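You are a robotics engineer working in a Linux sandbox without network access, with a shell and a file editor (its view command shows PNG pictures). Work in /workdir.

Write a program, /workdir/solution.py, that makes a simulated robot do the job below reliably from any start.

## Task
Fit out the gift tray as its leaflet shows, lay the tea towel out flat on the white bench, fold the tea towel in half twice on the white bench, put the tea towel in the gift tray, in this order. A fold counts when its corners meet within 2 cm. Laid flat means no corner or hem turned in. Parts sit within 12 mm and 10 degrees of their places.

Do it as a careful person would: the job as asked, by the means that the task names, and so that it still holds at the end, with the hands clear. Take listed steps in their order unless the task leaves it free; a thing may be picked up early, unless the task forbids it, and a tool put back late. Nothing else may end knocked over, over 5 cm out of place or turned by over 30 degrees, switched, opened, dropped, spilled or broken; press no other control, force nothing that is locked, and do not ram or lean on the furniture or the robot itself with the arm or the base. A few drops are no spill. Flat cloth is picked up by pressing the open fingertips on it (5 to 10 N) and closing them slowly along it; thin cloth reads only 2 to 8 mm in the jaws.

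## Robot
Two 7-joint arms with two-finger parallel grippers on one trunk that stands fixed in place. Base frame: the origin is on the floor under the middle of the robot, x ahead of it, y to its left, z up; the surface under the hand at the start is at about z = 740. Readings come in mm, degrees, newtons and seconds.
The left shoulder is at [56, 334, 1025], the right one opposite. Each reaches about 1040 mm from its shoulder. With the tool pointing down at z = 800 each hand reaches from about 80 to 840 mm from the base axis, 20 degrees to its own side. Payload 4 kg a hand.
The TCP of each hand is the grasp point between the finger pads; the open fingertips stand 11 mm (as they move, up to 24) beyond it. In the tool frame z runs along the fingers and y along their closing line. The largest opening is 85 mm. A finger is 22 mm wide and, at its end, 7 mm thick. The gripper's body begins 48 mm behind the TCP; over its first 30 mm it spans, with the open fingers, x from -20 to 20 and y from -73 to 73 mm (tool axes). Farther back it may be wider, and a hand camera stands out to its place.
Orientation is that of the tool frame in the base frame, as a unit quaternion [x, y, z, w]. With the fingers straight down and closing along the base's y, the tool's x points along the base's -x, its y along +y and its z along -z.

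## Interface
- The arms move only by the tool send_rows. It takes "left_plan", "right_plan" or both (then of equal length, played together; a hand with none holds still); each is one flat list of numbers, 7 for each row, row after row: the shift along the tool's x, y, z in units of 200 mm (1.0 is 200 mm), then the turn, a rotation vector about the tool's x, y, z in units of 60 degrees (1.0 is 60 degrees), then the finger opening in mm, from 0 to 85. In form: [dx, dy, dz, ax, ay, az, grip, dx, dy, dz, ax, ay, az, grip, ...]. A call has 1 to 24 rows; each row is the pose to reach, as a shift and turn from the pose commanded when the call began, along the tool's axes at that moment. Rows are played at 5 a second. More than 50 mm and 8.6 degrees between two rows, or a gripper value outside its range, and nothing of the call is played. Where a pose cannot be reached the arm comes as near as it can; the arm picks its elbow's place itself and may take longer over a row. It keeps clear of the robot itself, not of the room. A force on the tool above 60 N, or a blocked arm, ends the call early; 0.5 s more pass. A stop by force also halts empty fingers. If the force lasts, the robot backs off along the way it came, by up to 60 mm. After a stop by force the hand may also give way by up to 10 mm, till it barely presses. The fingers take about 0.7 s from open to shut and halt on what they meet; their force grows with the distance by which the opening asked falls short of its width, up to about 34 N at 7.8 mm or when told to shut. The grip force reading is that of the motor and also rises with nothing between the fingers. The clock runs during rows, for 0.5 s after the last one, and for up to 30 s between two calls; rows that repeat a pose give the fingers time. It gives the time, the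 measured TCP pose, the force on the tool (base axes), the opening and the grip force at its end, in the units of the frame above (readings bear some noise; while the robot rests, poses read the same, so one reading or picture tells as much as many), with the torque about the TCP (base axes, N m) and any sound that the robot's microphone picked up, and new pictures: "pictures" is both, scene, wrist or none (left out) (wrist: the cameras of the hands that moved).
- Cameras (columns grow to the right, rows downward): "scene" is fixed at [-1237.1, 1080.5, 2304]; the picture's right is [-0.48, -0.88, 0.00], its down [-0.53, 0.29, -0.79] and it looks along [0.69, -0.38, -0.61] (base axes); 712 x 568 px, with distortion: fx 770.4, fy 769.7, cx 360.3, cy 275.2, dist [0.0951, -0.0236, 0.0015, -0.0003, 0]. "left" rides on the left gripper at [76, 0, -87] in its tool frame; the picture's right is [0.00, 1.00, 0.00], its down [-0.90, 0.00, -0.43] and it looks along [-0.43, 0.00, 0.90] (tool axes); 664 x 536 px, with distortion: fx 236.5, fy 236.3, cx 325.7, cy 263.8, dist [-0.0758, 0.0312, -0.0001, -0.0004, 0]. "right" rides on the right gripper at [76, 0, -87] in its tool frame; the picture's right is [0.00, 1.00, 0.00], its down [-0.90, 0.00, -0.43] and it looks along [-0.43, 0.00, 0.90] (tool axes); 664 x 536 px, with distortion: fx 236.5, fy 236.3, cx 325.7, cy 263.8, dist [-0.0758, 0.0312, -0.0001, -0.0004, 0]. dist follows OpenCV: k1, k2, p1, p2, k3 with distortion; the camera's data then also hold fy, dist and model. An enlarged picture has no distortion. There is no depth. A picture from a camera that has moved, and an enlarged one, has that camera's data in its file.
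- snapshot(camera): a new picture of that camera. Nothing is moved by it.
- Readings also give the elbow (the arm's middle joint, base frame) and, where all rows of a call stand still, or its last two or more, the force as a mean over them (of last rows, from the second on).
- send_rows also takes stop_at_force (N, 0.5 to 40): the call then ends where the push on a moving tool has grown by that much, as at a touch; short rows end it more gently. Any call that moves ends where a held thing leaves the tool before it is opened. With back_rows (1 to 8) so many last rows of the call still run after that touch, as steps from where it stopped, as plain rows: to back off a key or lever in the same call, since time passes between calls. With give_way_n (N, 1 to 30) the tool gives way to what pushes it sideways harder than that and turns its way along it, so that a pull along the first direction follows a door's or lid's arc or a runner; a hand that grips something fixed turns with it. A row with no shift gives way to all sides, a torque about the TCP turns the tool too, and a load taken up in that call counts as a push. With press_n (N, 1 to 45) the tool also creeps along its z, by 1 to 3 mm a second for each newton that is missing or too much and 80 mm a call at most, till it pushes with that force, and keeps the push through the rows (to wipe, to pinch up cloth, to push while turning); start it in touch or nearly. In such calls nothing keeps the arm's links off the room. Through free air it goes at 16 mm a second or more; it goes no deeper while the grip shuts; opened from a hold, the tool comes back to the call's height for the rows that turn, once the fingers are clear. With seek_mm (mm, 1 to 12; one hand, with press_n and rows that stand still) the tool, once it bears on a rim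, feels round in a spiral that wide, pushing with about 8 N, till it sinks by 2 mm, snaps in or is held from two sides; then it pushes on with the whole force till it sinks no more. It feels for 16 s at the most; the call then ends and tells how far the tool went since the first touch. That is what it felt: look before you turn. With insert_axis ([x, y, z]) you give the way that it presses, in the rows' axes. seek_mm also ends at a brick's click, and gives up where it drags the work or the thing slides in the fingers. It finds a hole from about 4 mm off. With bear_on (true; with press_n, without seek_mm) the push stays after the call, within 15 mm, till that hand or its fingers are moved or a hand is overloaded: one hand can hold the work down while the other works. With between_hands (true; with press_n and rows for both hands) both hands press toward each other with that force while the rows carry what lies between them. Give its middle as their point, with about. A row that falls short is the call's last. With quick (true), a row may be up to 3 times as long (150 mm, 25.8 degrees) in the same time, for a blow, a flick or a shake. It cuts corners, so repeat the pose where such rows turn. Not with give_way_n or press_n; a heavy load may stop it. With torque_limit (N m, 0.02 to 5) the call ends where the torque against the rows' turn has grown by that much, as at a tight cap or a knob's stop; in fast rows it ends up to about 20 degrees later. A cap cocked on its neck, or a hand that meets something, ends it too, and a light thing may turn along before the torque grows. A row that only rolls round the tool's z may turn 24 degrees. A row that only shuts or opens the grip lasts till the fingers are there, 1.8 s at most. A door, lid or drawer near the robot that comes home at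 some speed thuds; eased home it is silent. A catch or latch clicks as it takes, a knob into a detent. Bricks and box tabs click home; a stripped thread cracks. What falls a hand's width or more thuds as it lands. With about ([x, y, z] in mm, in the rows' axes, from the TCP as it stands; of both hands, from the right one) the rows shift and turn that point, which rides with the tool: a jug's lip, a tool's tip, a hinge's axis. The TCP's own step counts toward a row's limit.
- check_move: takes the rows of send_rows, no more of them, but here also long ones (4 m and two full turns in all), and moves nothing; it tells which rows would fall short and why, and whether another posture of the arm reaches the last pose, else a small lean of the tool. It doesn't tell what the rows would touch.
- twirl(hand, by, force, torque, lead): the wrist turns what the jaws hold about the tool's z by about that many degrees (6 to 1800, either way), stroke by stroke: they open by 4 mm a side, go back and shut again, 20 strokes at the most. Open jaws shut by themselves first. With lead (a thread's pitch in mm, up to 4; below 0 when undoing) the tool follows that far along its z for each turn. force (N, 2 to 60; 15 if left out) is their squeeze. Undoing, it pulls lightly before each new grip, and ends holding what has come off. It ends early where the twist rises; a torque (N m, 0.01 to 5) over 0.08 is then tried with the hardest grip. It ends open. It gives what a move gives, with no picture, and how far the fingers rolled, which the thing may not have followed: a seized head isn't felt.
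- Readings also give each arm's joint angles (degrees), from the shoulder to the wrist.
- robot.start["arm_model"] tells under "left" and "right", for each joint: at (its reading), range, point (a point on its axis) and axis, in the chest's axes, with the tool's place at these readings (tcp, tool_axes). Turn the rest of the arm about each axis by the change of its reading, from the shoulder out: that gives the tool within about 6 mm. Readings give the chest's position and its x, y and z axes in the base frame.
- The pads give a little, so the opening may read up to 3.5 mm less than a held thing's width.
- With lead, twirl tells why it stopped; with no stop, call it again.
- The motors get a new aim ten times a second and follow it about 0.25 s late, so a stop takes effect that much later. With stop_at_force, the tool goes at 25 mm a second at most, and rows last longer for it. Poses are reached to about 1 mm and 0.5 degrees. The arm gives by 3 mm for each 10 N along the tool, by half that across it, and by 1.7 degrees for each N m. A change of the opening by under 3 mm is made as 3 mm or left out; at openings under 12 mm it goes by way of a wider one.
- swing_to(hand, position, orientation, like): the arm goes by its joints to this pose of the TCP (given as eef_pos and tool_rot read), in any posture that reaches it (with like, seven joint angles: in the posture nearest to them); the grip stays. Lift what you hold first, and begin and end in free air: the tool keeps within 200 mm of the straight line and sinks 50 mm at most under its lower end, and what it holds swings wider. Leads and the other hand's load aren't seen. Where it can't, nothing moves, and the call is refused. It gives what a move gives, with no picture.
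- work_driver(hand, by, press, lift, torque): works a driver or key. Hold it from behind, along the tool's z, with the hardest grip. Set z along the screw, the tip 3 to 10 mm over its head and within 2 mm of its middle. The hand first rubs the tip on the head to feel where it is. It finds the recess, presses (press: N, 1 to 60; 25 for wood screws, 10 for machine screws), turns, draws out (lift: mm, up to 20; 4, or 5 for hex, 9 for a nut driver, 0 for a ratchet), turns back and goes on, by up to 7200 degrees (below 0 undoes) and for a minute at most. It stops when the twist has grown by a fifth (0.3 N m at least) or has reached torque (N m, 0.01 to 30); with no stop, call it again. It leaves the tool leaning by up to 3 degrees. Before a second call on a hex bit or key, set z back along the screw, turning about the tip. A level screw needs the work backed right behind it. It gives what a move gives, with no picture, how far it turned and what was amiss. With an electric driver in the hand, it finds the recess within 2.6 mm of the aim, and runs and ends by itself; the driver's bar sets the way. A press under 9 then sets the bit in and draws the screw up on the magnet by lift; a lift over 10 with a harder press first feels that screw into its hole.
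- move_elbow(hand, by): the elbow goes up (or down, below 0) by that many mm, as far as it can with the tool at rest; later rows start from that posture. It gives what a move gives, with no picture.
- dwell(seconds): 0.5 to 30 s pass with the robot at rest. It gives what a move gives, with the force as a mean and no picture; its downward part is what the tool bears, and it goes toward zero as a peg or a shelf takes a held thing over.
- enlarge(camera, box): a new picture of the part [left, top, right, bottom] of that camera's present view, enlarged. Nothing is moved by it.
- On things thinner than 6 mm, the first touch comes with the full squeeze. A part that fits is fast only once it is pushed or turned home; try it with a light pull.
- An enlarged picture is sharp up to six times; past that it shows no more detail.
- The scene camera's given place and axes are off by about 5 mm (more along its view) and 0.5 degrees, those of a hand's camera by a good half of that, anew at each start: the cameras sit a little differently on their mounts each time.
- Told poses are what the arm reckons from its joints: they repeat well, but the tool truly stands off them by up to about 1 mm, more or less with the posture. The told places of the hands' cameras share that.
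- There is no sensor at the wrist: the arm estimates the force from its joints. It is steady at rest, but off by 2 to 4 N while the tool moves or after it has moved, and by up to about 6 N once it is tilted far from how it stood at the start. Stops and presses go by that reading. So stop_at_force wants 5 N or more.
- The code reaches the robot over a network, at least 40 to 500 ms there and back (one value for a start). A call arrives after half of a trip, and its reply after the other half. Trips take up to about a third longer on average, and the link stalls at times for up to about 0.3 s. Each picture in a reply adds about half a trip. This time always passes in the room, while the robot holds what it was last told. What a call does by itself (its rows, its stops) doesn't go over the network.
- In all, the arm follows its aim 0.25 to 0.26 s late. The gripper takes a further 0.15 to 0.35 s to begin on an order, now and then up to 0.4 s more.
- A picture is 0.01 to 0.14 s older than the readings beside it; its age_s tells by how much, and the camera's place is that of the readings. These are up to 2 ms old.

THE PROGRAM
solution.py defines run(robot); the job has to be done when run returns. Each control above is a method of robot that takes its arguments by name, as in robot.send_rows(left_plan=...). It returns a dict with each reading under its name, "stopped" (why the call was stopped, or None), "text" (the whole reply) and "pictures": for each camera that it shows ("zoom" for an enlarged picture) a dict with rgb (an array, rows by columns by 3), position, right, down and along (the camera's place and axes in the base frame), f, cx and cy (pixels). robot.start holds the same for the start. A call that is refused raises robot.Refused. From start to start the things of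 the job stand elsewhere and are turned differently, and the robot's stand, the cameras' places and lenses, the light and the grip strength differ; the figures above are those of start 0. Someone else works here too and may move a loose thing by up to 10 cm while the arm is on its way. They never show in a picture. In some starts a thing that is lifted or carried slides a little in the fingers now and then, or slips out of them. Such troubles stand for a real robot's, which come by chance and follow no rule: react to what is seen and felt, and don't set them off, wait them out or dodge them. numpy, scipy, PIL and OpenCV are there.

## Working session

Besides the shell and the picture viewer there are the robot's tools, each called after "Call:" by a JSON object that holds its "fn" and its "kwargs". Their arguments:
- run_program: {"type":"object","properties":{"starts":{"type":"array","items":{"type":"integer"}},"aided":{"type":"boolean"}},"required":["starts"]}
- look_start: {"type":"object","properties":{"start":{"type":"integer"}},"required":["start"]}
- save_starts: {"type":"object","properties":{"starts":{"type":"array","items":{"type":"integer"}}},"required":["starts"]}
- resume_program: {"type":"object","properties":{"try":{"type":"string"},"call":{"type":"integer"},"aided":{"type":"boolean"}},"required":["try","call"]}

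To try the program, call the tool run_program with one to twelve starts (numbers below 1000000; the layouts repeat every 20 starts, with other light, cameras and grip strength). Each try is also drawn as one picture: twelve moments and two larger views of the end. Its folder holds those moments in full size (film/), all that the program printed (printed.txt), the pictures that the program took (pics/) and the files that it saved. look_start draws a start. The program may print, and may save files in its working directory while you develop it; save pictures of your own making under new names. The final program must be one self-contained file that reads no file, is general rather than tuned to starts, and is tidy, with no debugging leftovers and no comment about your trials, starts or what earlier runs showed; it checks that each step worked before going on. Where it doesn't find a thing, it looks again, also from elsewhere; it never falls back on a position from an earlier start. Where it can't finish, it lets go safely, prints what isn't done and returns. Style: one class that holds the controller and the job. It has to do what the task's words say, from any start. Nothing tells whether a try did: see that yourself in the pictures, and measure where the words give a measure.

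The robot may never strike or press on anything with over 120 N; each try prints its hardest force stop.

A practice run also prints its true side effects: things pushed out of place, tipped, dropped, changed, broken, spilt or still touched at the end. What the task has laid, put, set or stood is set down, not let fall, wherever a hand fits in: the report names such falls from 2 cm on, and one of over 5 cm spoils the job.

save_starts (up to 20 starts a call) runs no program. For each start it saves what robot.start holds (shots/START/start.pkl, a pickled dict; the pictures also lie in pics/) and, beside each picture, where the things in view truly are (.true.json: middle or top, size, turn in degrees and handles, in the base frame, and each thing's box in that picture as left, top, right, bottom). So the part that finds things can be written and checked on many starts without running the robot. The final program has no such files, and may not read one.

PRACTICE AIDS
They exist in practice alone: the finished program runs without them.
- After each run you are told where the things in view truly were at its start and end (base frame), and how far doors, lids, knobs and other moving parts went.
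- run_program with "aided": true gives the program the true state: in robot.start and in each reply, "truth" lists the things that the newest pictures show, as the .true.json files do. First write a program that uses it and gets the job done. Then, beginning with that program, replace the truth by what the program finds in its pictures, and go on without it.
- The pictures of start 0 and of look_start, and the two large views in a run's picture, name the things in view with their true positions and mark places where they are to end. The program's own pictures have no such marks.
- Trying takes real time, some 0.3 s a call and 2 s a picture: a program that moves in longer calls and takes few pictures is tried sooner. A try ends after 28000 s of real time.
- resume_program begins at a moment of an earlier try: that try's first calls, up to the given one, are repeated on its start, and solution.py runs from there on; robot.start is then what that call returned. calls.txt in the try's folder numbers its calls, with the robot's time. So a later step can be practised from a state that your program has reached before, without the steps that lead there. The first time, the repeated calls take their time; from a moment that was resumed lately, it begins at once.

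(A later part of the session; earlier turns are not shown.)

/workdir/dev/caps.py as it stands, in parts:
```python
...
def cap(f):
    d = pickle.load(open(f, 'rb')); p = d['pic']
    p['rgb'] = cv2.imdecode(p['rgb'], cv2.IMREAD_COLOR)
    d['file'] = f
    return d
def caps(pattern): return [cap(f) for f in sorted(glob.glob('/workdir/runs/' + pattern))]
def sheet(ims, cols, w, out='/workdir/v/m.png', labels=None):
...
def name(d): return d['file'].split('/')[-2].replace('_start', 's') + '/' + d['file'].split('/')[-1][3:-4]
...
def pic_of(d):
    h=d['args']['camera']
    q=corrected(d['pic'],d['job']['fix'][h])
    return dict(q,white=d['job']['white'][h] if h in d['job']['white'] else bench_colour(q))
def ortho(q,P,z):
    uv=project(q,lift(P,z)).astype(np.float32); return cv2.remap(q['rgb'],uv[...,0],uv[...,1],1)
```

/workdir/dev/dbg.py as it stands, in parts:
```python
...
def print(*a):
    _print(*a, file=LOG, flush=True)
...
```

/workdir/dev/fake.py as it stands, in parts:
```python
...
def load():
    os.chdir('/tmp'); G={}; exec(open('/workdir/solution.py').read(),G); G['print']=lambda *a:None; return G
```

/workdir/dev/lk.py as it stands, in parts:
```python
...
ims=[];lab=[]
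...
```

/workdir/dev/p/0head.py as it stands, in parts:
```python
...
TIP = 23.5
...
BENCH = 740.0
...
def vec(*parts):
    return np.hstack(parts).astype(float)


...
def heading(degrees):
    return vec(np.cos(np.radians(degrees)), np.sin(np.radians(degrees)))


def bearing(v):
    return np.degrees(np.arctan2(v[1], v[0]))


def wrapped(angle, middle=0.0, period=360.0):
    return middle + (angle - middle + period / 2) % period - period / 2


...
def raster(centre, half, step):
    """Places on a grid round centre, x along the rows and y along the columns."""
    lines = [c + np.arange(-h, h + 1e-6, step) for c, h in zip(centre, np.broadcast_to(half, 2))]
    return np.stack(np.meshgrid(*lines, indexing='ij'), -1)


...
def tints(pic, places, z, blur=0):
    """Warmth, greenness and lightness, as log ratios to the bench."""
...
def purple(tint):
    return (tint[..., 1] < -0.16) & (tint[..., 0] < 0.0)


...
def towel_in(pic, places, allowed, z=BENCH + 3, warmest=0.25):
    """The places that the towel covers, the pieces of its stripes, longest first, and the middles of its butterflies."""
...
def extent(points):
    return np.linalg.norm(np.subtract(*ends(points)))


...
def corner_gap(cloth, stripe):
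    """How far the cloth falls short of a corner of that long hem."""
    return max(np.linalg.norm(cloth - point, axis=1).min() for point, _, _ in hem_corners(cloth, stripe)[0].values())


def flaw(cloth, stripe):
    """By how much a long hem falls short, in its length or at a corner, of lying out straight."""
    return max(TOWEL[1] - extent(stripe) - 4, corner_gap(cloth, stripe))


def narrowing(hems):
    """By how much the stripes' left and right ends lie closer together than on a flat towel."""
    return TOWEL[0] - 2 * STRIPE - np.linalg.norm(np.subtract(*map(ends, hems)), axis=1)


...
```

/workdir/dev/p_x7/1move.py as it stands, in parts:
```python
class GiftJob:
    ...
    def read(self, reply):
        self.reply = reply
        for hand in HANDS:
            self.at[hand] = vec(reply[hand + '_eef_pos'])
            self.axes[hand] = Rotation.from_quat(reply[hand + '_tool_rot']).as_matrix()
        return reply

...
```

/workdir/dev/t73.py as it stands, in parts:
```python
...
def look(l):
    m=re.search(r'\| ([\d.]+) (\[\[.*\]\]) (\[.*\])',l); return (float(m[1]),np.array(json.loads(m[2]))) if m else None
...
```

View /workdir/v/m.png

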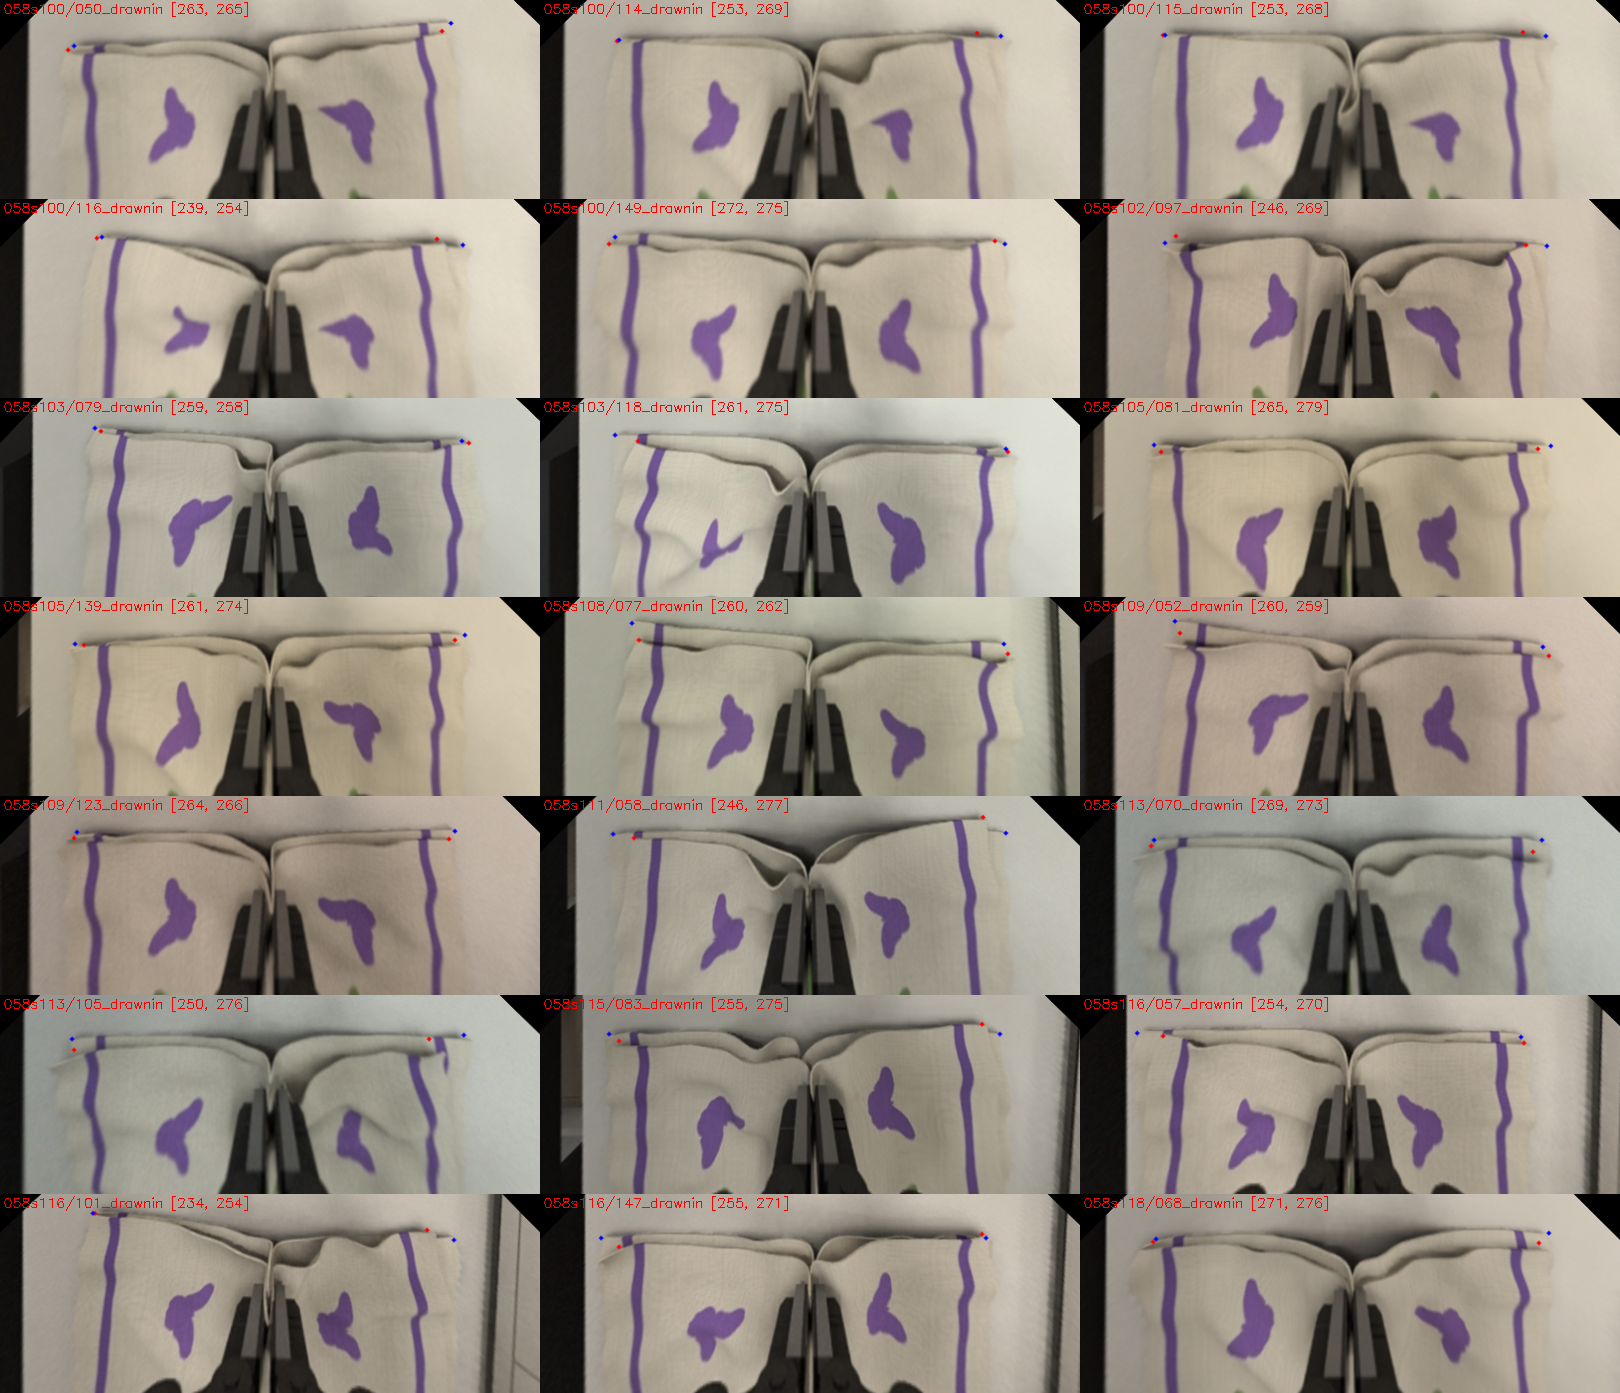

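```bash
cd /workdir/dev; cat > v2.py <<'E'
from caps import *
import sys
D=caps('05[3-8]_*/cap*drawnin*')
for d in D:
    q=pic_of(d); c=np.array(d['truth']['tea towel']['own_corners']); j=d['job']; at=j['at']['left']+TIP*j['axes']['left'][:,2]
    turn=wrapped(bearing(j['axes']['left'][:,1]),0,180); A=np.array([heading(turn),heading(turn+90)])
    L=(c[:,:2]-at[:2])@A.T
    up=[k for k in range(4)]; 
    far=np.argsort(-L[:,0])[:2]; nr=np.argsort(-L[:,0])[2:]
    if 'two' in j: U=j['two'][0]
    else: continue
    tf=[L[k,0] for k in far if k not in U][0]-[L[k,0] for k in far if k in U][0]; tn=[L[k,0] for k in nr if k in U][0]-[L[k,0] for k in nr if k not in U][0]
    local=raster((0,0),(190,60),1); P=at[:2]+local@A
    t=tints(q,P,BENCH+3,0.8); cream=t[...,0]+0.7*t[...,1]; pur=purple(t)
    cloth,stripes,_=towel_in(q,P,np.ones(P.shape[:2],bool))
    out=[]
    from scipy.spatial import cKDTree
    for s in (1,-1):
        m=pur&(s*local[...,0]>85)
        cols=np.flatnonzero(m.sum(0)>=4); 
        if not len(cols): out.append(None); continue
        top=cols.max(); r=[]
        for lo,hi in ((top-14,top-4),(top-26,top-14),(top-45,top-26)):
            band=np.nan_to_num(np.median(cream[:,lo:hi],1)); pb=m[:,lo:hi].mean(1)>0.4; x=s*local[:,0,0]
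            if not pb.any(): r.append((0,0)); continue
            sx=np.median(x[pb]); o=np.argsort(x); xs=x[o]; b=ndimage.gaussian_filter1d(band[o],1.5,order=1)
            w=(xs>sx+9)&(xs<sx+50); e=xs[w][np.argmin(b[w])]
            r.append((int(sx),int(e-sx-18)))
        out.append(r)
    print(name(d)[:11].ljust(12),'true far %3d near %3d'%(tf,tn),'up %d %d'%(max(L[list(U),0])-18,-min(L[list(U),0])-18),out)
E
python3 v2.py
```

```text
053s80/058_  true far   1 near   3 up 117 119 [[(123, -4), (126, 0), (0, 0)], [(119, 3), (122, 1), (125, -8)]]
053s80/059_  true far   0 near   1 up 99 102 [[(106, -5), (108, -2), (0, 0)], [(101, 2), (106, 2), (110, -8)]]
053s80/084_  true far   4 near  -5 up 101 103 [[(105, 0), (106, 5), (109, -8)], [(109, -5), (108, 0), (0, 0)]]
053s81/047_  true far  -2 near   8 up 122 108 [[(128, 1), (126, 1), (0, 0)], [(110, 6), (109, 5), (0, 0)]]
053s82/102_  true far  20 near -30 up 98 114 [[(122, 4), (104, 23), (0, 0)], [(88, 0), (91, 1), (118, -8)]]
053s82/103_  true far  22 near -35 up 71 84 [[(98, 3), (0, 0), (0, 0)], [(0, 0), (0, 0), (0, 0)]]
053s83/078_  true far   1 near  18 up 119 99 [[(123, 1), (124, 1), (123, -8)], [(106, 12), (108, 11), (110, 10)]]
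053s83/079_  true far  -1 near  13 up 115 95 [[(114, 4), (119, 0), (0, 0)], [(101, 8), (103, 7), (0, 0)]]
053s83/104_  true far  13 near -13 up 120 115 [[(132, 2), (131, -8), (0, 0)], [(101, 0), (103, 1), (107, -8)]]
053s85/042_  true far  25 near -26 up 104 130 [[(118, -8), (0, 0), (0, 0)], [(102, 0), (102, 0), (103, -8)]]
053s85/043_  true far  25 near -37 up 77 100 [[(104, 1), (106, 1), (107, -8)], [(103, -8), (0, 0), (0, 0)]]
053s89/042_  true far   0 near  11 up 104 92 [[(103, 4), (106, 2), (110, 3)], [(93, 10), (95, 9), (99, 8)]]
053s89/043_  true far  -4 near   9 up 83 77 [[(89, 2), (93, 2), (95, -8)], [(88, 3), (90, -8), (0, 0)]]
053s89/060_  true far  -1 near   2 up 121 102 [[(119, 0), (123, 3), (121, -8)], [(109, 1), (110, 2), (110, -8)]]
053s90/102_  true far  -1 near   8 up 119 107 [[(118, -8), (0, 0), (0, 0)], [(0, 0), (0, 0), (0, 0)]]
053s92/061_  true far  -3 near   5 up 104 100 [[(108, 3), (109, 1), (109, -8)], [(101, 5), (102, 7), (105, -8)]]
053s92/062_  true far  -7 near   6 up 90 89 [[(94, 1), (95, -8), (0, 0)], [(91, 6), (93, -8), (0, 0)]]
053s92/092_  true far  20 near -20 up 98 120 [[(121, 0), (103, 20), (104, -8)], [(99, 3), (101, 4), (104, 4)]]
053s96/040_  true far  20 near -19 up 117 125 [[(118, 0), (118, -8), (0, 0)], [(105, 0), (105, 1), (0, 0)]]
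053s97/046_  true far   0 near   5 up 118 103 [[(120, 3), (120, 3), (123, -8)], [(103, 4), (104, 5), (106, -8)]]
053s97/047_  true far  -1 near   0 up 117 83 [[(118, 3), (0, 0), (0, 0)], [(0, 0), (0, 0), (0, 0)]]
053s97/069_  true far  -1 near   9 up 116 102 [[(118, 2), (119, 2), (122, -8)], [(104, 6), (105, 7), (108, -8)]]
056s60/036_  true far   5 near   3 up 115 118 [[(119, 4), (119, 5), (119, -8)], [(120, 0), (123, 5), (125, -8)]]
056s61/094_  true far  -3 near   3 up 123 117 [[(125, -5), (125, -8), (0, 0)], [(121, 0), (123, -2), (0, 0)]]
056s61/116_  true far   5 near  16 up 116 98 [[(120, 3), (120, 1), (0, 0)], [(106, 15), (106, 14), (109, -8)]]
056s65/038_  true far  10 near   1 up 106 116 [[(107, 8), (109, 7), (115, -8)], [(119, 6), (117, 1), (0, 0)]]
056s68/078_  true far  -2 near  11 up 122 98 [[(120, 1), (126, 1), (124, -8)], [(101, 7), (103, 6), (104, -8)]]
056s70/031_  true far  -2 near  13 up 120 94 [[(119, 2), (125, 0), (125, -8)], [(96, 11), (97, 9), (100, -8)]]
056s70/060_  true far  -1 near  15 up 121 101 [[(123, 1), (124, 1), (122, -8)], [(103, 6), (105, 13), (109, -8)]]
056s71/029_  true far   5 near  -4 up 116 122 [[(116, 5), (116, 5), (118, -8)], [(119, 1), (125, 3), (123, -8)]]
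056s72/096_  true far  14 near  -3 up 103 105 [[(118, 1), (116, 1), (115, -8)], [(110, 1), (109, 1), (109, -8)]]
056s73/070_  true far  18 near -10 up 100 122 [[(101, 17), (103, 15), (104, -8)], [(113, 3), (123, 0), (122, -8)]]
056s76/048_  true far  24 near -18 up 105 123 [[(109, 2), (112, 16), (112, -8)], [(125, 25), (126, 31), (125, -8)]]
056s76/049_  true far  20 near -21 up 99 102 [[(102, 15), (106, 14), (105, -8)], [(106, -2), (107, -1), (108, 0)]]
057s41/068_  true far   9 near   5 up 106 97 [[(109, 9), (110, 9), (111, -8)], [(104, 2), (106, 10), (107, -8)]]
057s45/053_  true far  -1 near  11 up 120 92 [[(125, -5), (126, 5), (0, 0)], [(96, 11), (98, 9), (100, -8)]]
057s45/087_  true far   5 near  -4 up 102 123 [[(107, 2), (108, 5), (111, -8)], [(127, -2), (124, 0), (0, 0)]]
057s46/049_  true far  13 near  10 up 100 105 [[(104, 9), (103, 12), (103, -8)], [(113, 1), (111, 3), (111, -8)]]
057s49/069_  true far   7 near  15 up 104 103 [[(106, 14), (107, 10), (0, 0)], [(119, 30), (117, 29), (0, 0)]]
057s51/042_  true far  11 near   8 up 110 107 [[(113, 9), (114, 7), (114, -8)], [(113, 2), (108, 7), (108, -8)]]
057s51/093_  true far  -2 near   8 up 121 97 [[(124, 1), (123, 2), (121, -8)], [(106, 0), (105, 3), (107, 2)]]
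057s54/041_  true far  21 near -17 up 97 120 [[(100, 0), (102, 18), (103, 17)], [(125, -5), (125, 31), (124, -8)]]
057s54/061_  true far  16 near -18 up 92 122 [[(94, 18), (98, 14), (100, 13)], [(126, 31), (124, 26), (124, -8)]]
057s59/060_  true far   9 near  -1 up 101 121 [[(111, 2), (105, 9), (107, -8)], [(122, 0), (122, 0), (0, 0)]]
057s59/094_  true far  14 near  -3 up 94 121 [[(109, 1), (112, 0), (111, -8)], [(123, 30), (124, 1), (125, -8)]]
058s100/050  true far   6 near  -4 up 103 123 [[(106, 5), (107, 4), (111, 2)], [(128, 29), (129, 1), (0, 0)]]
058s100/114  true far  17 near   0 up 99 117 [[(105, 14), (108, 11), (111, -8)], [(122, -2), (122, 0), (122, -8)]]
058s100/115  true far  15 near   0 up 103 113 [[(109, 14), (111, 12), (113, -8)], [(118, -2), (118, 0), (118, -8)]]
058s100/116  true far  18 near  -2 up 99 103 [[(104, 16), (106, 14), (0, 0)], [(108, -2), (110, -1), (112, -8)]]
058s100/149  true far   7 near  -3 up 112 123 [[(116, 4), (116, 4), (117, -8)], [(125, 0), (124, 27), (124, -8)]]
058s102/097  true far  15 near   7 up 105 104 [[(111, 8), (116, 5), (0, 0)], [(115, -3), (112, 0), (0, 0)]]
058s103/079  true far  -4 near   3 up 122 100 [[(125, 1), (124, 3), (124, -8)], [(104, 5), (107, 5), (106, -8)]]
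058s103/118  true far  -2 near  16 up 121 103 [[(124, 1), (122, 1), (0, 0)], [(106, 12), (109, 10), (111, -8)]]
058s105/081  true far   8 near   5 up 114 114 [[(114, 7), (116, 6), (0, 0)], [(121, 0), (120, 0), (0, 0)]]
058s105/139  true far   6 near   6 up 111 113 [[(115, 4), (116, 6), (116, -8)], [(118, 3), (117, 4), (0, 0)]]
058s108/077  true far  -3 near   5 up 121 102 [[(117, 3), (125, 0), (0, 0)], [(107, 2), (108, 2), (107, -8)]]
058s109/052  true far  -4 near   3 up 121 102 [[(123, -3), (124, 5), (126, -8)], [(105, 0), (107, 0), (106, -8)]]
058s109/123  true far   3 near  -1 up 107 120 [[(107, 4), (109, 3), (112, -8)], [(125, 30), (124, 5), (0, 0)]]
058s111/058  true far  16 near  15 up 103 105 [[(106, 12), (107, 11), (108, -8)], [(108, 16), (109, 14), (0, 0)]]
058s113/070  true far   5 near  -1 up 111 121 [[(118, 5), (117, 7), (118, -8)], [(126, 27), (126, 5), (127, -8)]]
058s113/105  true far  24 near   1 up 93 120 [[(120, 3), (102, 0), (104, -8)], [(124, -2), (124, 10), (125, -8)]]
058s115/083  true far  13 near   7 up 102 116 [[(105, 10), (107, 10), (110, -8)], [(118, 7), (117, 8), (118, -8)]]
058s116/057  true far  -2 near  18 up 104 113 [[(106, 4), (107, 1), (106, 1)], [(116, 29), (117, 26), (121, 11)]]
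058s116/101  true far  19 near   0 up 91 106 [[(96, 17), (98, 16), (102, 11)], [(110, 0), (111, 2), (113, 5)]]
058s116/147  true far   3 near  13 up 102 116 [[(108, 2), (108, 1), (111, -8)], [(120, 24), (120, 11), (121, -8)]]
058s118/068  true far   6 near  -1 up 114 120 [[(120, 3), (116, 8), (119, -8)], [(129, 2), (127, 9), (126, -8)]]
058s118/129  true far   5 near   1 up 115 111 [[(119, 6), (119, 4), (0, 0)], [(114, 3), (119, 0), (121, -8)]]
```

```bash
cd /workdir/runs; for d in 058_start101 058_start102 058_start103 058_start113; do echo == $d; grep -E "lookl|LAY|STROKE|FLAT|!!|MAKE" $d/log.txt | awk '/FLAT/ {print; exit} {print}' | sed -E 's/ \[[0-9,]+\]$//' | cut -c1-170; done
```

```text
== 058_start101
#120 t260 lookl [208,196] a-11 []  m3 | 0.26 [[250,308,1],[175,185,1],[396,193,24],[311,339,1]]
      LAY -1
#199 t466 lookl [236,423] a0 ['347/81', '396/32'] n[139,125] m8 | 0.67 [[96,49,2],[86,441,3],[250,442,1],[247,41,1]]
      LAY -1
#276 t667 lookl [242,433] a2 ['429/16', '315/113'] n[77,89] m10 | 0.71 [[268,23,1],[219,447,1],[104,419,2],[69,48,2]]
      LAY 1
#293 t712 lookl [306,430] a0 ['405/23', '424/4'] n[14,8] m15 | 0.95 [[338,53,4],[295,457,1],[26,474,1],[43,56,12]]
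      LAY -1
#310 t758 lookl [306,432] a0 ['379/49', '426/3'] n[1,11] m15 | 0.94 [[335,46,1],[266,427,5],[26,477,5],[34,52,10]]
      LAY -1
#327 t799 lookl [292,428] a1 ['395/33', '422/6'] n[1,61] m13 | 0.88 [[288,29,1],[265,438,3],[6,454,2],[32,35,10]]
      LAY -1
#344 t845 lookl [294,441] a0 ['396/32', '424/4'] n[2,43] m13 | 0.89 [[301,32,1],[273,439,2],[16,473,9],[29,55,14]]
      LAY -1
#361 t891 lookl [297,436] a1 ['410/18', '408/20'] n[22,5] m11 | 0.92 [[312,43,1],[251,451,2],[-4,451,5],[5,49,9]]
      LAY 1
#379 t938 lookl [308,432] a1 ['420/11', '421/7'] n[10,1] m15 | 0.97 [[342,60,1],[285,472,3],[17,469,5],[31,49,10]]
      LAY -1
#455 t1130 lookl [216,418] a-3 ['416/12', '346/82'] n[123,126] m9 | 0.68 [[61,9,8],[59,366,14],[233,424,1],[210,-1,1]]
      LAY 1
#472 t1176 lookl [310,429] a1 ['417/11', '418/10'] n[-8,13] m15 | 0.99 [[34,27,7],[52,442,17],[341,456,1],[322,51,1]]
      LAY -1
#489 t1221 lookl [277,438] a3 ['420/11', '330/98'] n[48,25] m10 | 0.81 [[29,26,8],[65,454,16],[274,475,1],[295,68,1]]
      LAY 1
#507 t1269 lookl [308,431] a0 ['423/13', '429/0'] n[2,2] m15 | 0.96 [[23,31,5],[36,459,17],[338,458,1],[319,51,1]]
      LAY -1
#529 t1325 lookl [282,431] a-2 ['421/12', '389/39'] n[29,16] m10 | 0.84 [[6,73,10],[25,452,14],[307,455,1],[283,47,1]]
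      LAY 1
#547 t1372 lookl [306,435] a-2 ['407/21', '426/2'] n[-3,5] m15 | 0.96 [[26,49,3],[46,475,15],[356,452,1],[319,59,1]]
      LAY -1
#564 t1418 lookl [273,430] a0 ['415/13', '413/15'] n[56,22] m10 | 0.83 [[17,35,2],[41,446,15],[298,460,1],[290,56,1]]
      LAY -1
#625 t1574 lookl [238,420] a0 ['426/6', '234/194']  m9 | 0.67 [[63,425,2],[89,52,19],[252,20,4],[264,440,11]]
      LAY 1
#646 t1634 lookl [307,420] a2 ['386/42', '423/5'] n[20,6] m15 | 0.93 [[30,459,4],[46,33,1],[345,57,6],[309,444,11]]
      LAY -1
#668 t1696 lookl [275,423] a-2 ['259/169', '411/17']  m13 | 0.82 [[40,472,2],[26,53,1],[215,81,1],[268,433,12]]
      LAY -1
#689 t1756 lookl [273,414] a-4 ['327/101', '280/148'] n[45,40] m13 | 0.79 [[32,434,7],[18,61,1],[219,54,1],[273,418,11]]
      LAY -1
#750 t1908 lookl [230,427] a-7 ['414/14', '330/98'] n[73,151] m9 | 0.67 [[205,-1,12],[276,407,1],[143,404,3],[79,40,6]]
      LAY 1
#767 t1956 lookl [311,423] a1 ['410/18', '414/14'] n[16,2] m15 | 0.96 [[350,61,6],[335,473,1],[40,482,7],[48,67,12]]
      STROKE smooth l[317,461]+[9,15] r[328,75]+[3,-13]
#774 t1973 lookl [309,428] a0 ['427/1', '415/13'] n[8,2] m15 | 0.98 [[352,52,5],[343,478,1],[42,482,7],[48,67,12]]
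      STROKE smooth l[62,465]+[-9,9] r[58,73]+[-2,-10]
#781 t1990 lookl [309,440] a-0 ['424/4', '423/5'] n[8,-2] m15 | 0.98 [[338,42,5],[337,465,1],[31,473,6],[29,46,8]]
FLAT t1990 foot [ 21.  344.1] 0.98
== 058_start102
#116 t215 lookl [239,215] a4 []  m5 | 0.27 [[178,328,1],[101,200,1],[331,219,1],[222,362,1]]
      LAY -1
#185 t382 lookl [247,431] a-2 ['429/1', '375/53'] n[80,74] m10 | 0.78 [[247,34,1],[269,464,5],[76,460,3],[58,46,15]]
      LAY 1
#204 t433 lookl [308,430] a1 ['360/68', '423/5'] n[7,3] m15 | 0.98 [[340,43,2],[332,460,1],[23,456,1],[30,25,3]]
      LAY -1
#221 t473 lookl [281,430] a4 ['400/28', '343/85'] n[83,6] m11 | 0.84 [[342,51,1],[268,460,1],[48,449,1],[66,39,2]]
      LAY 1
#238 t516 lookl [306,425] a-1 ['403/25', '412/16'] n[14,19] m15 | 0.94 [[339,51,2],[328,448,1],[28,467,1],[43,46,1]]
      LAY -1
#255 t560 lookl [294,429] a0 ['419/9', '422/6'] n[1,73] m14 | 0.88 [[279,16,1],[325,436,9],[17,449,1],[33,22,1]]
      LAY -1
#277 t618 lookl [290,421] a2 ['404/24', '411/17'] n[66,27] m14 | 0.84 [[317,43,1],[260,451,11],[20,445,5],[33,21,3]]
      LAY -1
#294 t661 lookl [276,426] a4 ['424/4', '327/101'] n[49,16] m10 | 0.82 [[307,36,1],[274,459,11],[10,459,3],[46,43,1]]
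      LAY -1
#383 t877 lookl [268,440] a5 ['367/61', '409/19'] n[166,18] m9 | 0.73 [[48,57,2],[127,450,10],[262,505,19],[298,106,4]]
      LAY -1
#400 t921 lookl [255,438] a0 ['426/2', '418/10'] n[85,40] m10 | 0.79 [[49,33,4],[85,441,12],[277,471,1],[279,42,2]]
      LAY 1
#417 t965 lookl [300,423] a-2 ['393/35', '415/13'] n[11,13] m15 | 0.93 [[34,57,7],[49,468,1],[328,460,1],[334,46,2]]
      LAY -1
#434 t1009 lookl [270,431] a-0 ['408/20', '396/32'] n[30,71] m10 | 0.8 [[37,37,6],[31,437,1],[311,462,2],[283,47,2]]
      LAY 1
#451 t1054 lookl [304,422] a-1 ['398/30', '415/13'] n[-2,26] m14 | 0.93 [[36,49,11],[35,465,1],[347,456,1],[324,57,3]]
      LAY -1
#468 t1098 lookl [294,421] a-0 ['397/31', '426/4'] n[32,45] m13 | 0.86 [[33,31,3],[37,458,1],[311,459,1],[297,41,2]]
      LAY -1
#485 t1140 lookl [298,413] a-3 ['395/33', '417/11'] n[30,40] m13 | 0.87 [[29,40,4],[43,464,1],[321,449,1],[303,36,4]]
      LAY -1
#555 t1312 lookl [248,425] a10 ['390/38', '259/169']  m9 | 0.7 [[283,96,1],[205,474,3],[24,456,6],[50,52,4]]
      LAY -1
#653 t1542 lookl [231,430] a-5 ['417/11', '393/35'] n[140,114] m10 | 0.71 [[85,445,3],[66,65,18],[202,22,12],[219,447,1]]
      LAY 1
#670 t1585 lookl [310,416] a0 ['411/17', '373/55'] n[14,-5] m15 | 0.94 [[42,466,6],[25,41,10],[337,36,3],[301,427,1]]
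      LAY 1
#687 t1628 lookl [309,429] a0 ['408/20', '427/7'] n[22,2] m15 | 0.97 [[25,466,7],[25,40,10],[335,42,3],[306,465,1]]
      STROKE smooth l[299,444]+[2,18] r[316,57]+[3,-13]
#694 t1644 lookl [309,435] a0 ['429/2', '427/7'] n[7,-1] m15 | 0.98 [[24,466,7],[25,40,10],[338,42,3],[323,471,7]]
FLAT t1644 foot [ -3.  381.7] 0.98
== 058_start103
#117 t243 lookl [198,242] a33 ['100/328']  m2 | 0.27 [[279,356,1],[174,262,1],[408,236,14],[330,391,16]]
      LAY -1
#187 t427 lookl [248,397] a-3 ['347/81', '377/51'] n[75,94] m9 | 0.68 [[172,116,2],[270,397,1],[71,421,3],[49,25,11]]
      LAY -1
#254 t606 lookl [248,417] a-6 ['397/31', '331/97'] n[68,95] m10 | 0.75 [[250,0,1],[293,401,4],[51,394,13],[68,21,6]]
      LAY -1
#314 t756 lookl [248,422] a-2 ['413/15', '387/41'] n[72,94] m10 | 0.74 [[72,440,4],[74,49,6],[248,2,23],[274,421,10]]
      LAY 1
#331 t804 lookl [306,415] a-5 ['349/79', '394/34'] n[1,26] m14 | 0.9 [[39,442,1],[32,26,6],[273,33,1],[351,405,1]]
      LAY -1
#420 t1023 lookl [258,430] a3 ['420/8', '274/154']  m9 | 0.76 [[261,473,1],[280,57,1],[68,40,3],[79,430,2]]
      LAY 1
#437 t1072 lookl [310,437] a-1 ['421/7', '418/10'] n[-7,8] m15 | 0.97 [[347,463,1],[341,39,1],[33,36,6],[31,460,1]]
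      STROKE smooth l[48,446]+[0,9] r[49,51]+[-7,-10]
#444 t1090 lookl [310,442] a-1 ['423/5', '433/2'] n[-2,1] m15 | 0.99 [[347,463,1],[340,39,1],[28,29,6],[29,465,1]]
FLAT t1090 foot [ 14.  371.4] 0.99
== 058_start113
#115 t230 lookl [239,224] a4 []  m4 | 0.3 [[229,353,1],[149,240,1],[385,231,1],[311,403,2]]
      LAY -1
#204 t452 lookl [264,423] a1 ['429/16', '308/120'] n[86,39] m10 | 0.76 [[272,51,1],[250,478,10],[63,463,7],[22,76,13]]
      LAY 1
#221 t497 lookl [299,423] a1 ['372/56', '418/10'] n[20,17] m14 | 0.91 [[289,64,1],[280,449,2],[13,467,1],[22,46,1]]
      LAY -1
#238 t542 lookl [306,435] a0 ['397/31', '418/10'] n[14,2] m15 | 0.95 [[331,32,1],[290,436,1],[27,447,13],[23,27,1]]
      LAY -1
#255 t590 lookl [306,436] a0 ['398/30', '418/10'] n[29,-2] m15 | 0.94 [[332,27,1],[278,432,1],[25,446,2],[22,26,1]]
      LAY -1
#272 t635 lookl [310,430] a-2 ['388/40', '414/14'] n[27,1] m15 | 0.95 [[330,25,1],[283,412,1],[34,452,1],[24,31,1]]
      LAY -1
#289 t678 lookl [305,434] a-1 ['397/31', '409/19'] n[13,4] m15 | 0.94 [[323,19,1],[296,422,1],[29,442,1],[33,43,2]]
      LAY -1
#307 t723 lookl [292,433] a-2 ['398/30', '405/23'] n[11,46] m11 | 0.88 [[279,6,1],[304,421,1],[27,439,2],[20,30,1]]
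      LAY -1
#369 t867 lookl [240,415] a-2 ['405/23', '272/156']  m10 | 0.72 [[267,3,1],[279,410,16],[105,400,3],[67,24,14]]
      LAY 1
#386 t907 lookl [311,427] a0 ['403/25', '423/5'] n[4,0] m15 | 0.95 [[333,63,1],[329,441,8],[25,435,17],[27,10,1]]
      STROKE smooth l[313,428]+[3,16] r[318,48]+[1,-16]
#393 t923 lookl [309,427] a0 ['402/26', '423/5'] n[-1,3] m15 | 0.95 [[329,60,1],[333,435,7],[25,434,17],[29,9,1]]
      LAY -1
#410 t967 lookl [307,432] a-2 ['423/5', '423/5'] n[5,8] m15 | 0.96 [[327,6,1],[348,434,5],[40,452,11],[24,28,4]]
FLAT t967 foot [-12.  440.8] 0.96
```

```bash
cd /workdir; python3 dev/t73.py 058 | cut -c1-190
```

```text
058 100  | 351 | l in[ 18, 43] y179 l 0 w2.6 -> short   5 x324 z 1 nz 1 | r in[ 16, 42] y179 l 0 w2.3 -> short  -4 x344 z 2 nz 1 | long | 1 | ['422/6', '426/3']
058 100  | 315 | l in[ 18, 44] y181 l 0 w2.6 -> short  11 x333 z 1 nz 1 | r in[ 17, 65] y183 l 0 w2.3 -> short   0 x335 z 1 nz 1 | long | 7 | ['417/11', '427/5']
058 100  | 335 | l in[ 14, 45] y186 l 0 w2.6 -> short  -1 x342 z 1 nz 3 | r in[ 21, 45] y194 l 1 w2.6 -> short   1 x340 z 1 nz 1 | long | 0 | ['432/1', '418/10']
058 101  | 336 | l in[ -9, 36] y183 l 0 w3.6 -> short  43 x295 z 1 nz 1 | r in[ 23, 47] y182 l 1 w2.9 -> short  17 x338 z 4 nz12 | long | 26 | ['405/23', '424/4']
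058 101  | 337 | l in[-31, 33] y204 l 0 w2.5 -> short  44 x285 z 3 nz 5 | r in[ 22, 40] y185 l 0 w2.9 -> short   1 x342 z 1 nz10 | long | 17 | ['420/11', '421/7']
058 101  | 314 | l in[ 24, 41] y172 l 0 w2.9 -> short  23 x341 z 1 nz17 | r in[ 18, 66] y178 l 0 w2.9 -> short  24 x322 z 1 nz 7 | long | 27 | ['417/11', '418/10']
058 101  | 348 | l in[ 20, 40] y179 l 0 w2.9 -> short  10 x338 z 1 nz17 | r in[  6, 24] y183 l 0 w2.9 -> short  16 x319 z 1 nz 5 | long | 25 | ['423/13', '429/0']
058 101  | 347 | l in[ 25, 38] y170 l 0 w2.5 -> short   2 x356 z 1 nz15 | r in[  4, 25] y180 l 0 w2.9 -> short  19 x319 z 1 nz 3 | long | 38 | ['407/21', '426/2']
058 101  | 322 | l in[ 11, 41] y180 l 1 w2.9 -> short  33 x309 z11 nz 4 | r in[ 13, 50] y171 l 1 w6.1 -> short  13 x345 z 6 nz 1 | long | 44 | ['386/42', '423/5']
058 101  | 327 | l in[ 24, 30] y169 l 0 w2.9 -> short  17 x335 z 1 nz 7 | r in[  8, 49] y174 l28 w3.2 -> short  10 x350 z 6 nz12 | long | 20 | ['410/18', '414/14']
058 102  | 366 | l in[ 21, 37] y176 l 0 w2.9 -> short   3 x332 z 1 nz 1 | r in[ 17, 40] y175 l 0 w1.6 -> short   2 x340 z 2 nz 3 | long | 15 | ['360/68', '423/5']
058 102  | 314 | l in[-17, 54] y190 l 0 w2.9 -> short  12 x328 z 1 nz 1 | r in[ 20, 39] y187 l 0 w2.4 -> short  16 x339 z 2 nz 1 | long | 35 | ['403/25', '412/16']
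058 102  | 338 | l in[ 20, 43] y179 l 0 w10.3 -> short  33 x328 z 1 nz 1 | r in[ 19, 44] y180 l 0 w2.9 -> short  12 x334 z 2 nz 7 | long | 18 | ['393/35', '415/13']
058 102  | 330 | l in[ 26, 40] y170 l 0 w3.1 -> short   0 x347 z 1 nz 1 | r in[  7, 43] y165 l 0 w2.4 -> short  24 x324 z 3 nz11 | long | 33 | ['398/30', '415/13']
058 102  | 330 | l in[  7, 50] y197 l 0 w2.4 -> short  51 x301 z 1 nz 6 | r in[ 14, 43] y172 l 0 w2.4 -> short   0 x337 z 3 nz10 | long | 40 | ['411/17', '373/55']
058 102  | 331 | l in[-19, 20] y197 l 2 w2.4 -> short  31 x306 z 1 nz 7 | r in[ 20, 37] y183 l 0 w2.4 -> short   2 x335 z 3 nz10 | long | 9 | ['408/20', '427/7']
058 103  | 314 | l in[ 22, 38] y176 l 0 w2.3 -> short  -1 x351 z 1 nz 1 | r in[ 19, 64] y178 l 0 w1.3 -> short  71 x273 z 1 nz 6 | long | 52 | ['349/79', '394/34']
058 103  | 332 | l in[ 20, 43] y181 l 0 w3.6 -> short  -3 x347 z 1 nz 1 | r in[ 24, 36] y183 l 0 w3.3 -> short   4 x341 z 1 nz 6 | long | 8 | ['421/7', '418/10']
058 103  | 303 | l in[ 22, 46] y177 l 0 w4.0 -> short  44 x305 z 7 nz 1 | r in[ 11, 70] y174 l 0 w2.6 -> short   1 x335 z 7 nz 6 | long | 11 | ['410/18', '421/7']
058 105  | 336 | l in[ 19, 45] y184 l 0 w2.5 -> short   3 x334 z 1 nz 4 | r in[ 26, 48] y185 l 1 w2.8 -> short  -2 x344 z 2 nz 2 | long | 1 | ['426/2', '424/4']
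058 105  | 321 | l in[ 19, 40] y179 l 0 w2.5 -> short  18 x320 z 1 nz 5 | r in[ 22, 64] y181 l 0 w2.5 -> short  -3 x344 z 5 nz 1 | long | 2 | ['419/9', '423/5']
058 105  | 335 | l in[ 16, 47] y183 l 0 w3.1 -> short   0 x338 z 1 nz 7 | r in[ 21, 43] y180 l 0 w2.5 -> short   0 x338 z 5 nz 1 | long | 1 | ['429/1', '427/1']
058 108  | 330 | l in[ 16, 57] y182 l 0 w2.6 -> short  -3 x337 z 1 nz 1 | r in[ 19, 40] y180 l 0 w2.6 -> short   2 x330 z 1 nz 5 | long | 4 | ['423/5', '423/5']
058 108  | 331 | l in[ -5, 42] y211 l 0 w2.3 -> short  35 x304 z 1 nz 3 | r in[ 11, 30] y182 l 0 w2.3 -> short  12 x346 z 1 nz 3 | long | 9 | ['411/17', '411/17']
058 108  | 331 | l in[ -5, 44] y218 l 5 w2.3 -> short  45 x294 z 1 nz 4 | r in[ 17, 43] y176 l10 w2.3 -> short   3 x349 z 1 nz 4 | long | 11 | ['407/21', '418/10']
058 108  | 334 | l in[  7, 41] y193 l 0 w2.3 -> short   2 x333 z 4 nz 1 | r in[ 26, 41] y188 l 0 w3.6 -> short  47 x327 z11 nz 2 | long | 23 | ['403/25', '421/7']
058 109  | 341 | l in[ 26, 40] y169 l 0 w2.4 -> short   1 x333 z 3 nz14 | r in[ 11, 48] y170 l 0 w2.8 -> short   2 x338 z 2 nz 1 | long | 6 | ['427/4', '418/10']
058 109  | 335 | l in[ 16, 46] y182 l 0 w8.0 -> short  31 x312 z 1 nz 6 | r in[ 18, 44] y179 l 0 w2.4 -> short   7 x339 z 1 nz 1 | long | 16 | ['385/43', '417/11']
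058 109  | 335 | l in[ 21, 41] y174 l 0 w2.8 -> short   2 x342 z 1 nz 8 | r in[ 13, 47] y168 l 0 w3.2 -> short   7 x343 z 1 nz 1 | long | 3 | ['426/2', '421/7']
058 109  | 333 | l in[ 23, 37] y175 l 0 w2.8 -> short   8 x338 z 7 nz 9 | r in[ 22, 44] y188 l 0 w3.2 -> short  -1 x348 z 7 nz 1 | long | 15 | ['412/16', '420/8']
058 111  | 318 | l in[ 22, 44] y174 l 0 w2.6 -> short   0 x338 z 3 nz 1 | r in[ 20, 63] y183 l 0 w2.6 -> short  18 x328 z 1 nz 1 | long | 0 | ['427/2', '417/11']
058 113  | 329 | l in[ -1, 63] y195 l 0 w3.5 -> short  45 x280 z 2 nz 1 | r in[ -1, 41] y182 l 0 w2.7 -> short  45 x289 z 1 nz 1 | long | 47 | ['372/56', '418/10']
058 113  | 288 | l in[ 14, 45] y179 l 0 w2.3 -> short   8 x329 z 8 nz17 | r in[ 19, 71] y177 l 1 w2.3 -> short   2 x333 z 1 nz 1 | long | 54 | ['403/25', '423/5']
058 113  | 319 | l in[ -3, 40] y202 l 0 w2.7 -> short  73 x304 z 5 nz17 | r in[ 19, 60] y180 l 0 w2.7 -> short   0 x355 z 1 nz 1 | long | 11 | ['409/19', '354/74']
058 113  | 344 | l in[-17, 39] y233 l 0 w2.7 -> short  38 x311 z 3 nz18 | r in[ 23, 41] y186 l 0 w2.7 -> short   0 x344 z 1 nz 1 | long | 13 | ['413/15', '427/1']
058 115  | 323 | l in[ 26, 39] y169 l 0 w2.0 -> short  11 x306 z 1 nz 1 | r in[ 27, 48] y191 l 7 w2.8 -> short   3 x330 z13 nz 7 | long | 19 | ['409/19', '432/7']
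058 115  | 331 | l in[ 13, 47] y184 l 0 w2.4 -> short   5 x314 z 1 nz 1 | r in[ 15, 42] y176 l 8 w2.0 -> short   8 x317 z 3 nz 1 | long | 9 | ['418/10', '423/9']
058 115  | 337 | l in[ 13, 42] y187 l 1 w2.8 -> short   6 x315 z 1 nz 1 | r in[ 17, 43] y183 l20 w4.0 -> short   5 x323 z 1 nz 1 | long | 9 | ['417/11', '427/8']
058 115  | 340 | l in[ 23, 41] y173 l 0 w2.8 -> short   6 x321 z 1 nz 3 | r in[ 16, 46] y177 l 0 w2.0 -> short   5 x327 z 2 nz 1 | long | 12 | ['417/11', '423/5']
058 116  | 336 | l in[ 12, 50] y185 l 0 w3.2 -> short   3 x315 z 4 nz 1 | r in[ 20, 46] y186 l 0 w2.7 -> short  -3 x319 z 2 nz 6 | long | 4 | ['426/2', '424/4']
058 116  | 324 | l in[  9, 42] y187 l 1 w2.4 -> short  14 x304 z 5 nz 1 | r in[ 29, 49] y193 l 1 w3.2 -> short   7 x330 z 5 nz 3 | long | 5 | ['424/4', '427/6']
058 116  | 333 | l in[  9, 46] y189 l 5 w1.9 -> short   7 x303 z 5 nz 1 | r in[ 18, 44] y186 l14 w1.9 -> short   9 x320 z 8 nz 4 | long | 12 | ['416/12', '431/4']
058 116  | 352 | l in[ 18, 41] y180 l 0 w2.4 -> short   8 x317 z 1 nz11 | r in[ 10, 35] y180 l 0 w2.7 -> short   2 x310 z 1 nz 8 | long | 22 | ['409/19', '423/5']
058 118  | 318 | l in[ 17, 45] y182 l 0 w2.8 -> short   3 x332 z 1 nz 1 | r in[ 19, 69] y179 l 0 w2.8 -> short   0 x339 z 1 nz 4 | long | 28 | ['400/28', '424/4']
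058 118  | 350 | l in[ 16, 41] y184 l 0 w2.4 -> short  29 x306 z 1 nz 1 | r in[ 26, 37] y185 l 0 w2.4 -> short  -1 x343 z 6 nz 1 | long | 6 | ['415/13', '415/13']
058 118  | 346 | l in[  6, 45] y199 l 0 w2.4 -> short  32 x308 z 1 nz 1 | r in[ 23, 38] y183 l 0 w2.4 -> short   3 x338 z 5 nz 1 | long | 4 | ['416/12', '426/5']
058 118  | 352 | l in[ 14, 46] y186 l 0 w2.4 -> short  12 x327 z 1 nz 3 | r in[ 22, 38] y185 l 0 w2.4 -> short  -1 x338 z 3 nz 1 | long | 0 | ['429/2', '423/5']
058 118  | 331 | l in[ 19, 49] y178 l 0 w2.0 -> short   2 x344 z 9 nz10 | r in[ 17, 47] y173 l 1 w2.4 -> short   1 x342 z 1 nz 8 | long | 8 | ['420/8', '423/5']
l 48 ok 0.625
r 48 ok 0.7916666666666666
```

```bash
cd /workdir/dev; cat lk.py; cat > v3.py <<'E'
from caps import *
import re,sys,pickle
out=[]
for f in sorted(glob.glob('/workdir/runs/05[678]_start*/log.txt')):
    L=open(f).read().split('\n'); calls=[]
    for i,l in enumerate(L):
        if 'LAY 1' in l:
            nx=next((x for x in L[i+1:i+8] if ' lookl' in x or '!!' in x),'')
            if ' lookl' in nx: calls.append(int(nx.split()[0][1:]))
    for g in sorted(glob.glob(f[:-7]+'cap*look.pkl')):
        d=pickle.load(open(g,'rb'))
        if d['call'] in calls: out.append(g)
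pickle.dump(out,open('/tmp/away.pkl','wb')); print(len(out))
E
python3 v3.py; cat > v4.py <<'E'
from caps import *
import sys
F=pickle.load(open('/tmp/away.pkl','rb')); ims=[]; lab=[]
def seen(d):
    q=pic_of(d); j=d['job']; O=vec(j['edge'],j['side']); P=raster(O+(210,300),(210,297),1.5)
    ok=(P[...,0]<j['edge']+np.polyval(j['foot'],np.clip(P[...,1]-j['side'],20,370))+4)&(P[...,1]>j['side']+2)
    return q,O,towel_in(q,P,ok)
if __name__=='__main__':
  for i,f in enumerate(F):
    d=cap(f); q,O,(cloth,stripes,marks)=seen(d)
    hems=sorted((s for s in stripes[:2] if extent(s)>280),key=lambda s:-s[:,0].mean())
    if len(hems)==2 and flaw(cloth,hems[0])<14 and narrowing(hems).max()<14: continue
    P=raster(O+(285,250),(95,250),1.0)[::-1,::-1]; im=ortho(q,P,743).copy()
    for p in np.array(d['truth']['tea towel']['own_corners']): cv2.circle(im,(int(P[0,0,1]-p[1]),int(P[0,0,0]-p[0])),2,(255,0,0),-1)
    ims.append(im); lab.append('%d %s '%(i,name(d)[:-5])+' '.join('%d/%d'%(extent(h),corner_gap(cloth,h)) for h in hems)+(str(narrowing(hems).astype(int)) if len(hems)==2 else ''))
  print(len(ims),len(F)); sheet(ims[:28],4,450,labels=lab[:28]); sheet(ims[28:60],4,450,labels=lab[28:60],out='/workdir/v/m2.png')
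E
python3 v4.py
```

```text
import sys
from caps import *
ims=[];lab=[]
D=sum([caps(p+'/cap*look*') for p in sys.argv[1].split(',')],[])
if len(sys.argv)>2: D=eval('D'+sys.argv[2]) if sys.argv[2][0]=='[' else [d for d in D if d['call'] in eval(sys.argv[2])]
cols=int(sys.argv[3]) if len(sys.argv)>3 else 5
for d in D:
    q=pic_of(d); j=d['job']; P=raster((j["edge"]+210,j["side"]+300),(210,298),1.5)
    cl,st,mk=towel_in(q,P,P[...,0]<j["edge"]+np.polyval(j["foot"] if j["foot"][1]!=290 else (0,400),np.clip(P[...,1]-j["side"],20,370))+4); im=ortho(q,P,743).copy()
    def px(p): return tuple(int(v) for v in np.round((p-P[0,0])/1.5)[::-1])
    if len(cl):
        m=np.zeros(P.shape[:2],bool); m[tuple(np.round((cl-P[0,0])/1.5).astype(int).T)]=1; im[m&~ndimage.binary_erosion(m)]=(255,0,0)
    for c in d['truth']['tea towel']['own_corners']: cv2.circle(im,px(vec(c[:2])),4,(0,120,255),1)
    fc=tips(cl,st) if len(cl) else []; fc=[c for c in fc if c[0][0]<j['edge']+370]
    for i,c in enumerate(fc[:4]):
        cv2.line(im,px(c[0]),px(c[0]+36*heading(c[1])),(0,200,0) if i==0 else (255,160,0),2); cv2.line(im,px(c[0]),px(c[0]+18*heading(c[2])),(0,200,0) if i==0 else (255,160,0),2)
    ims.append(im[::-1,::-1]); lab.append(name(d)[3:].split('/')[0]+' #%d '%d['call']+' '.join('%d'%flaw(cl,p) for p in st[:2] if extent(p)>380))
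sheet(ims[:30],cols,1600//cols,labels=lab)
87
55 87
```

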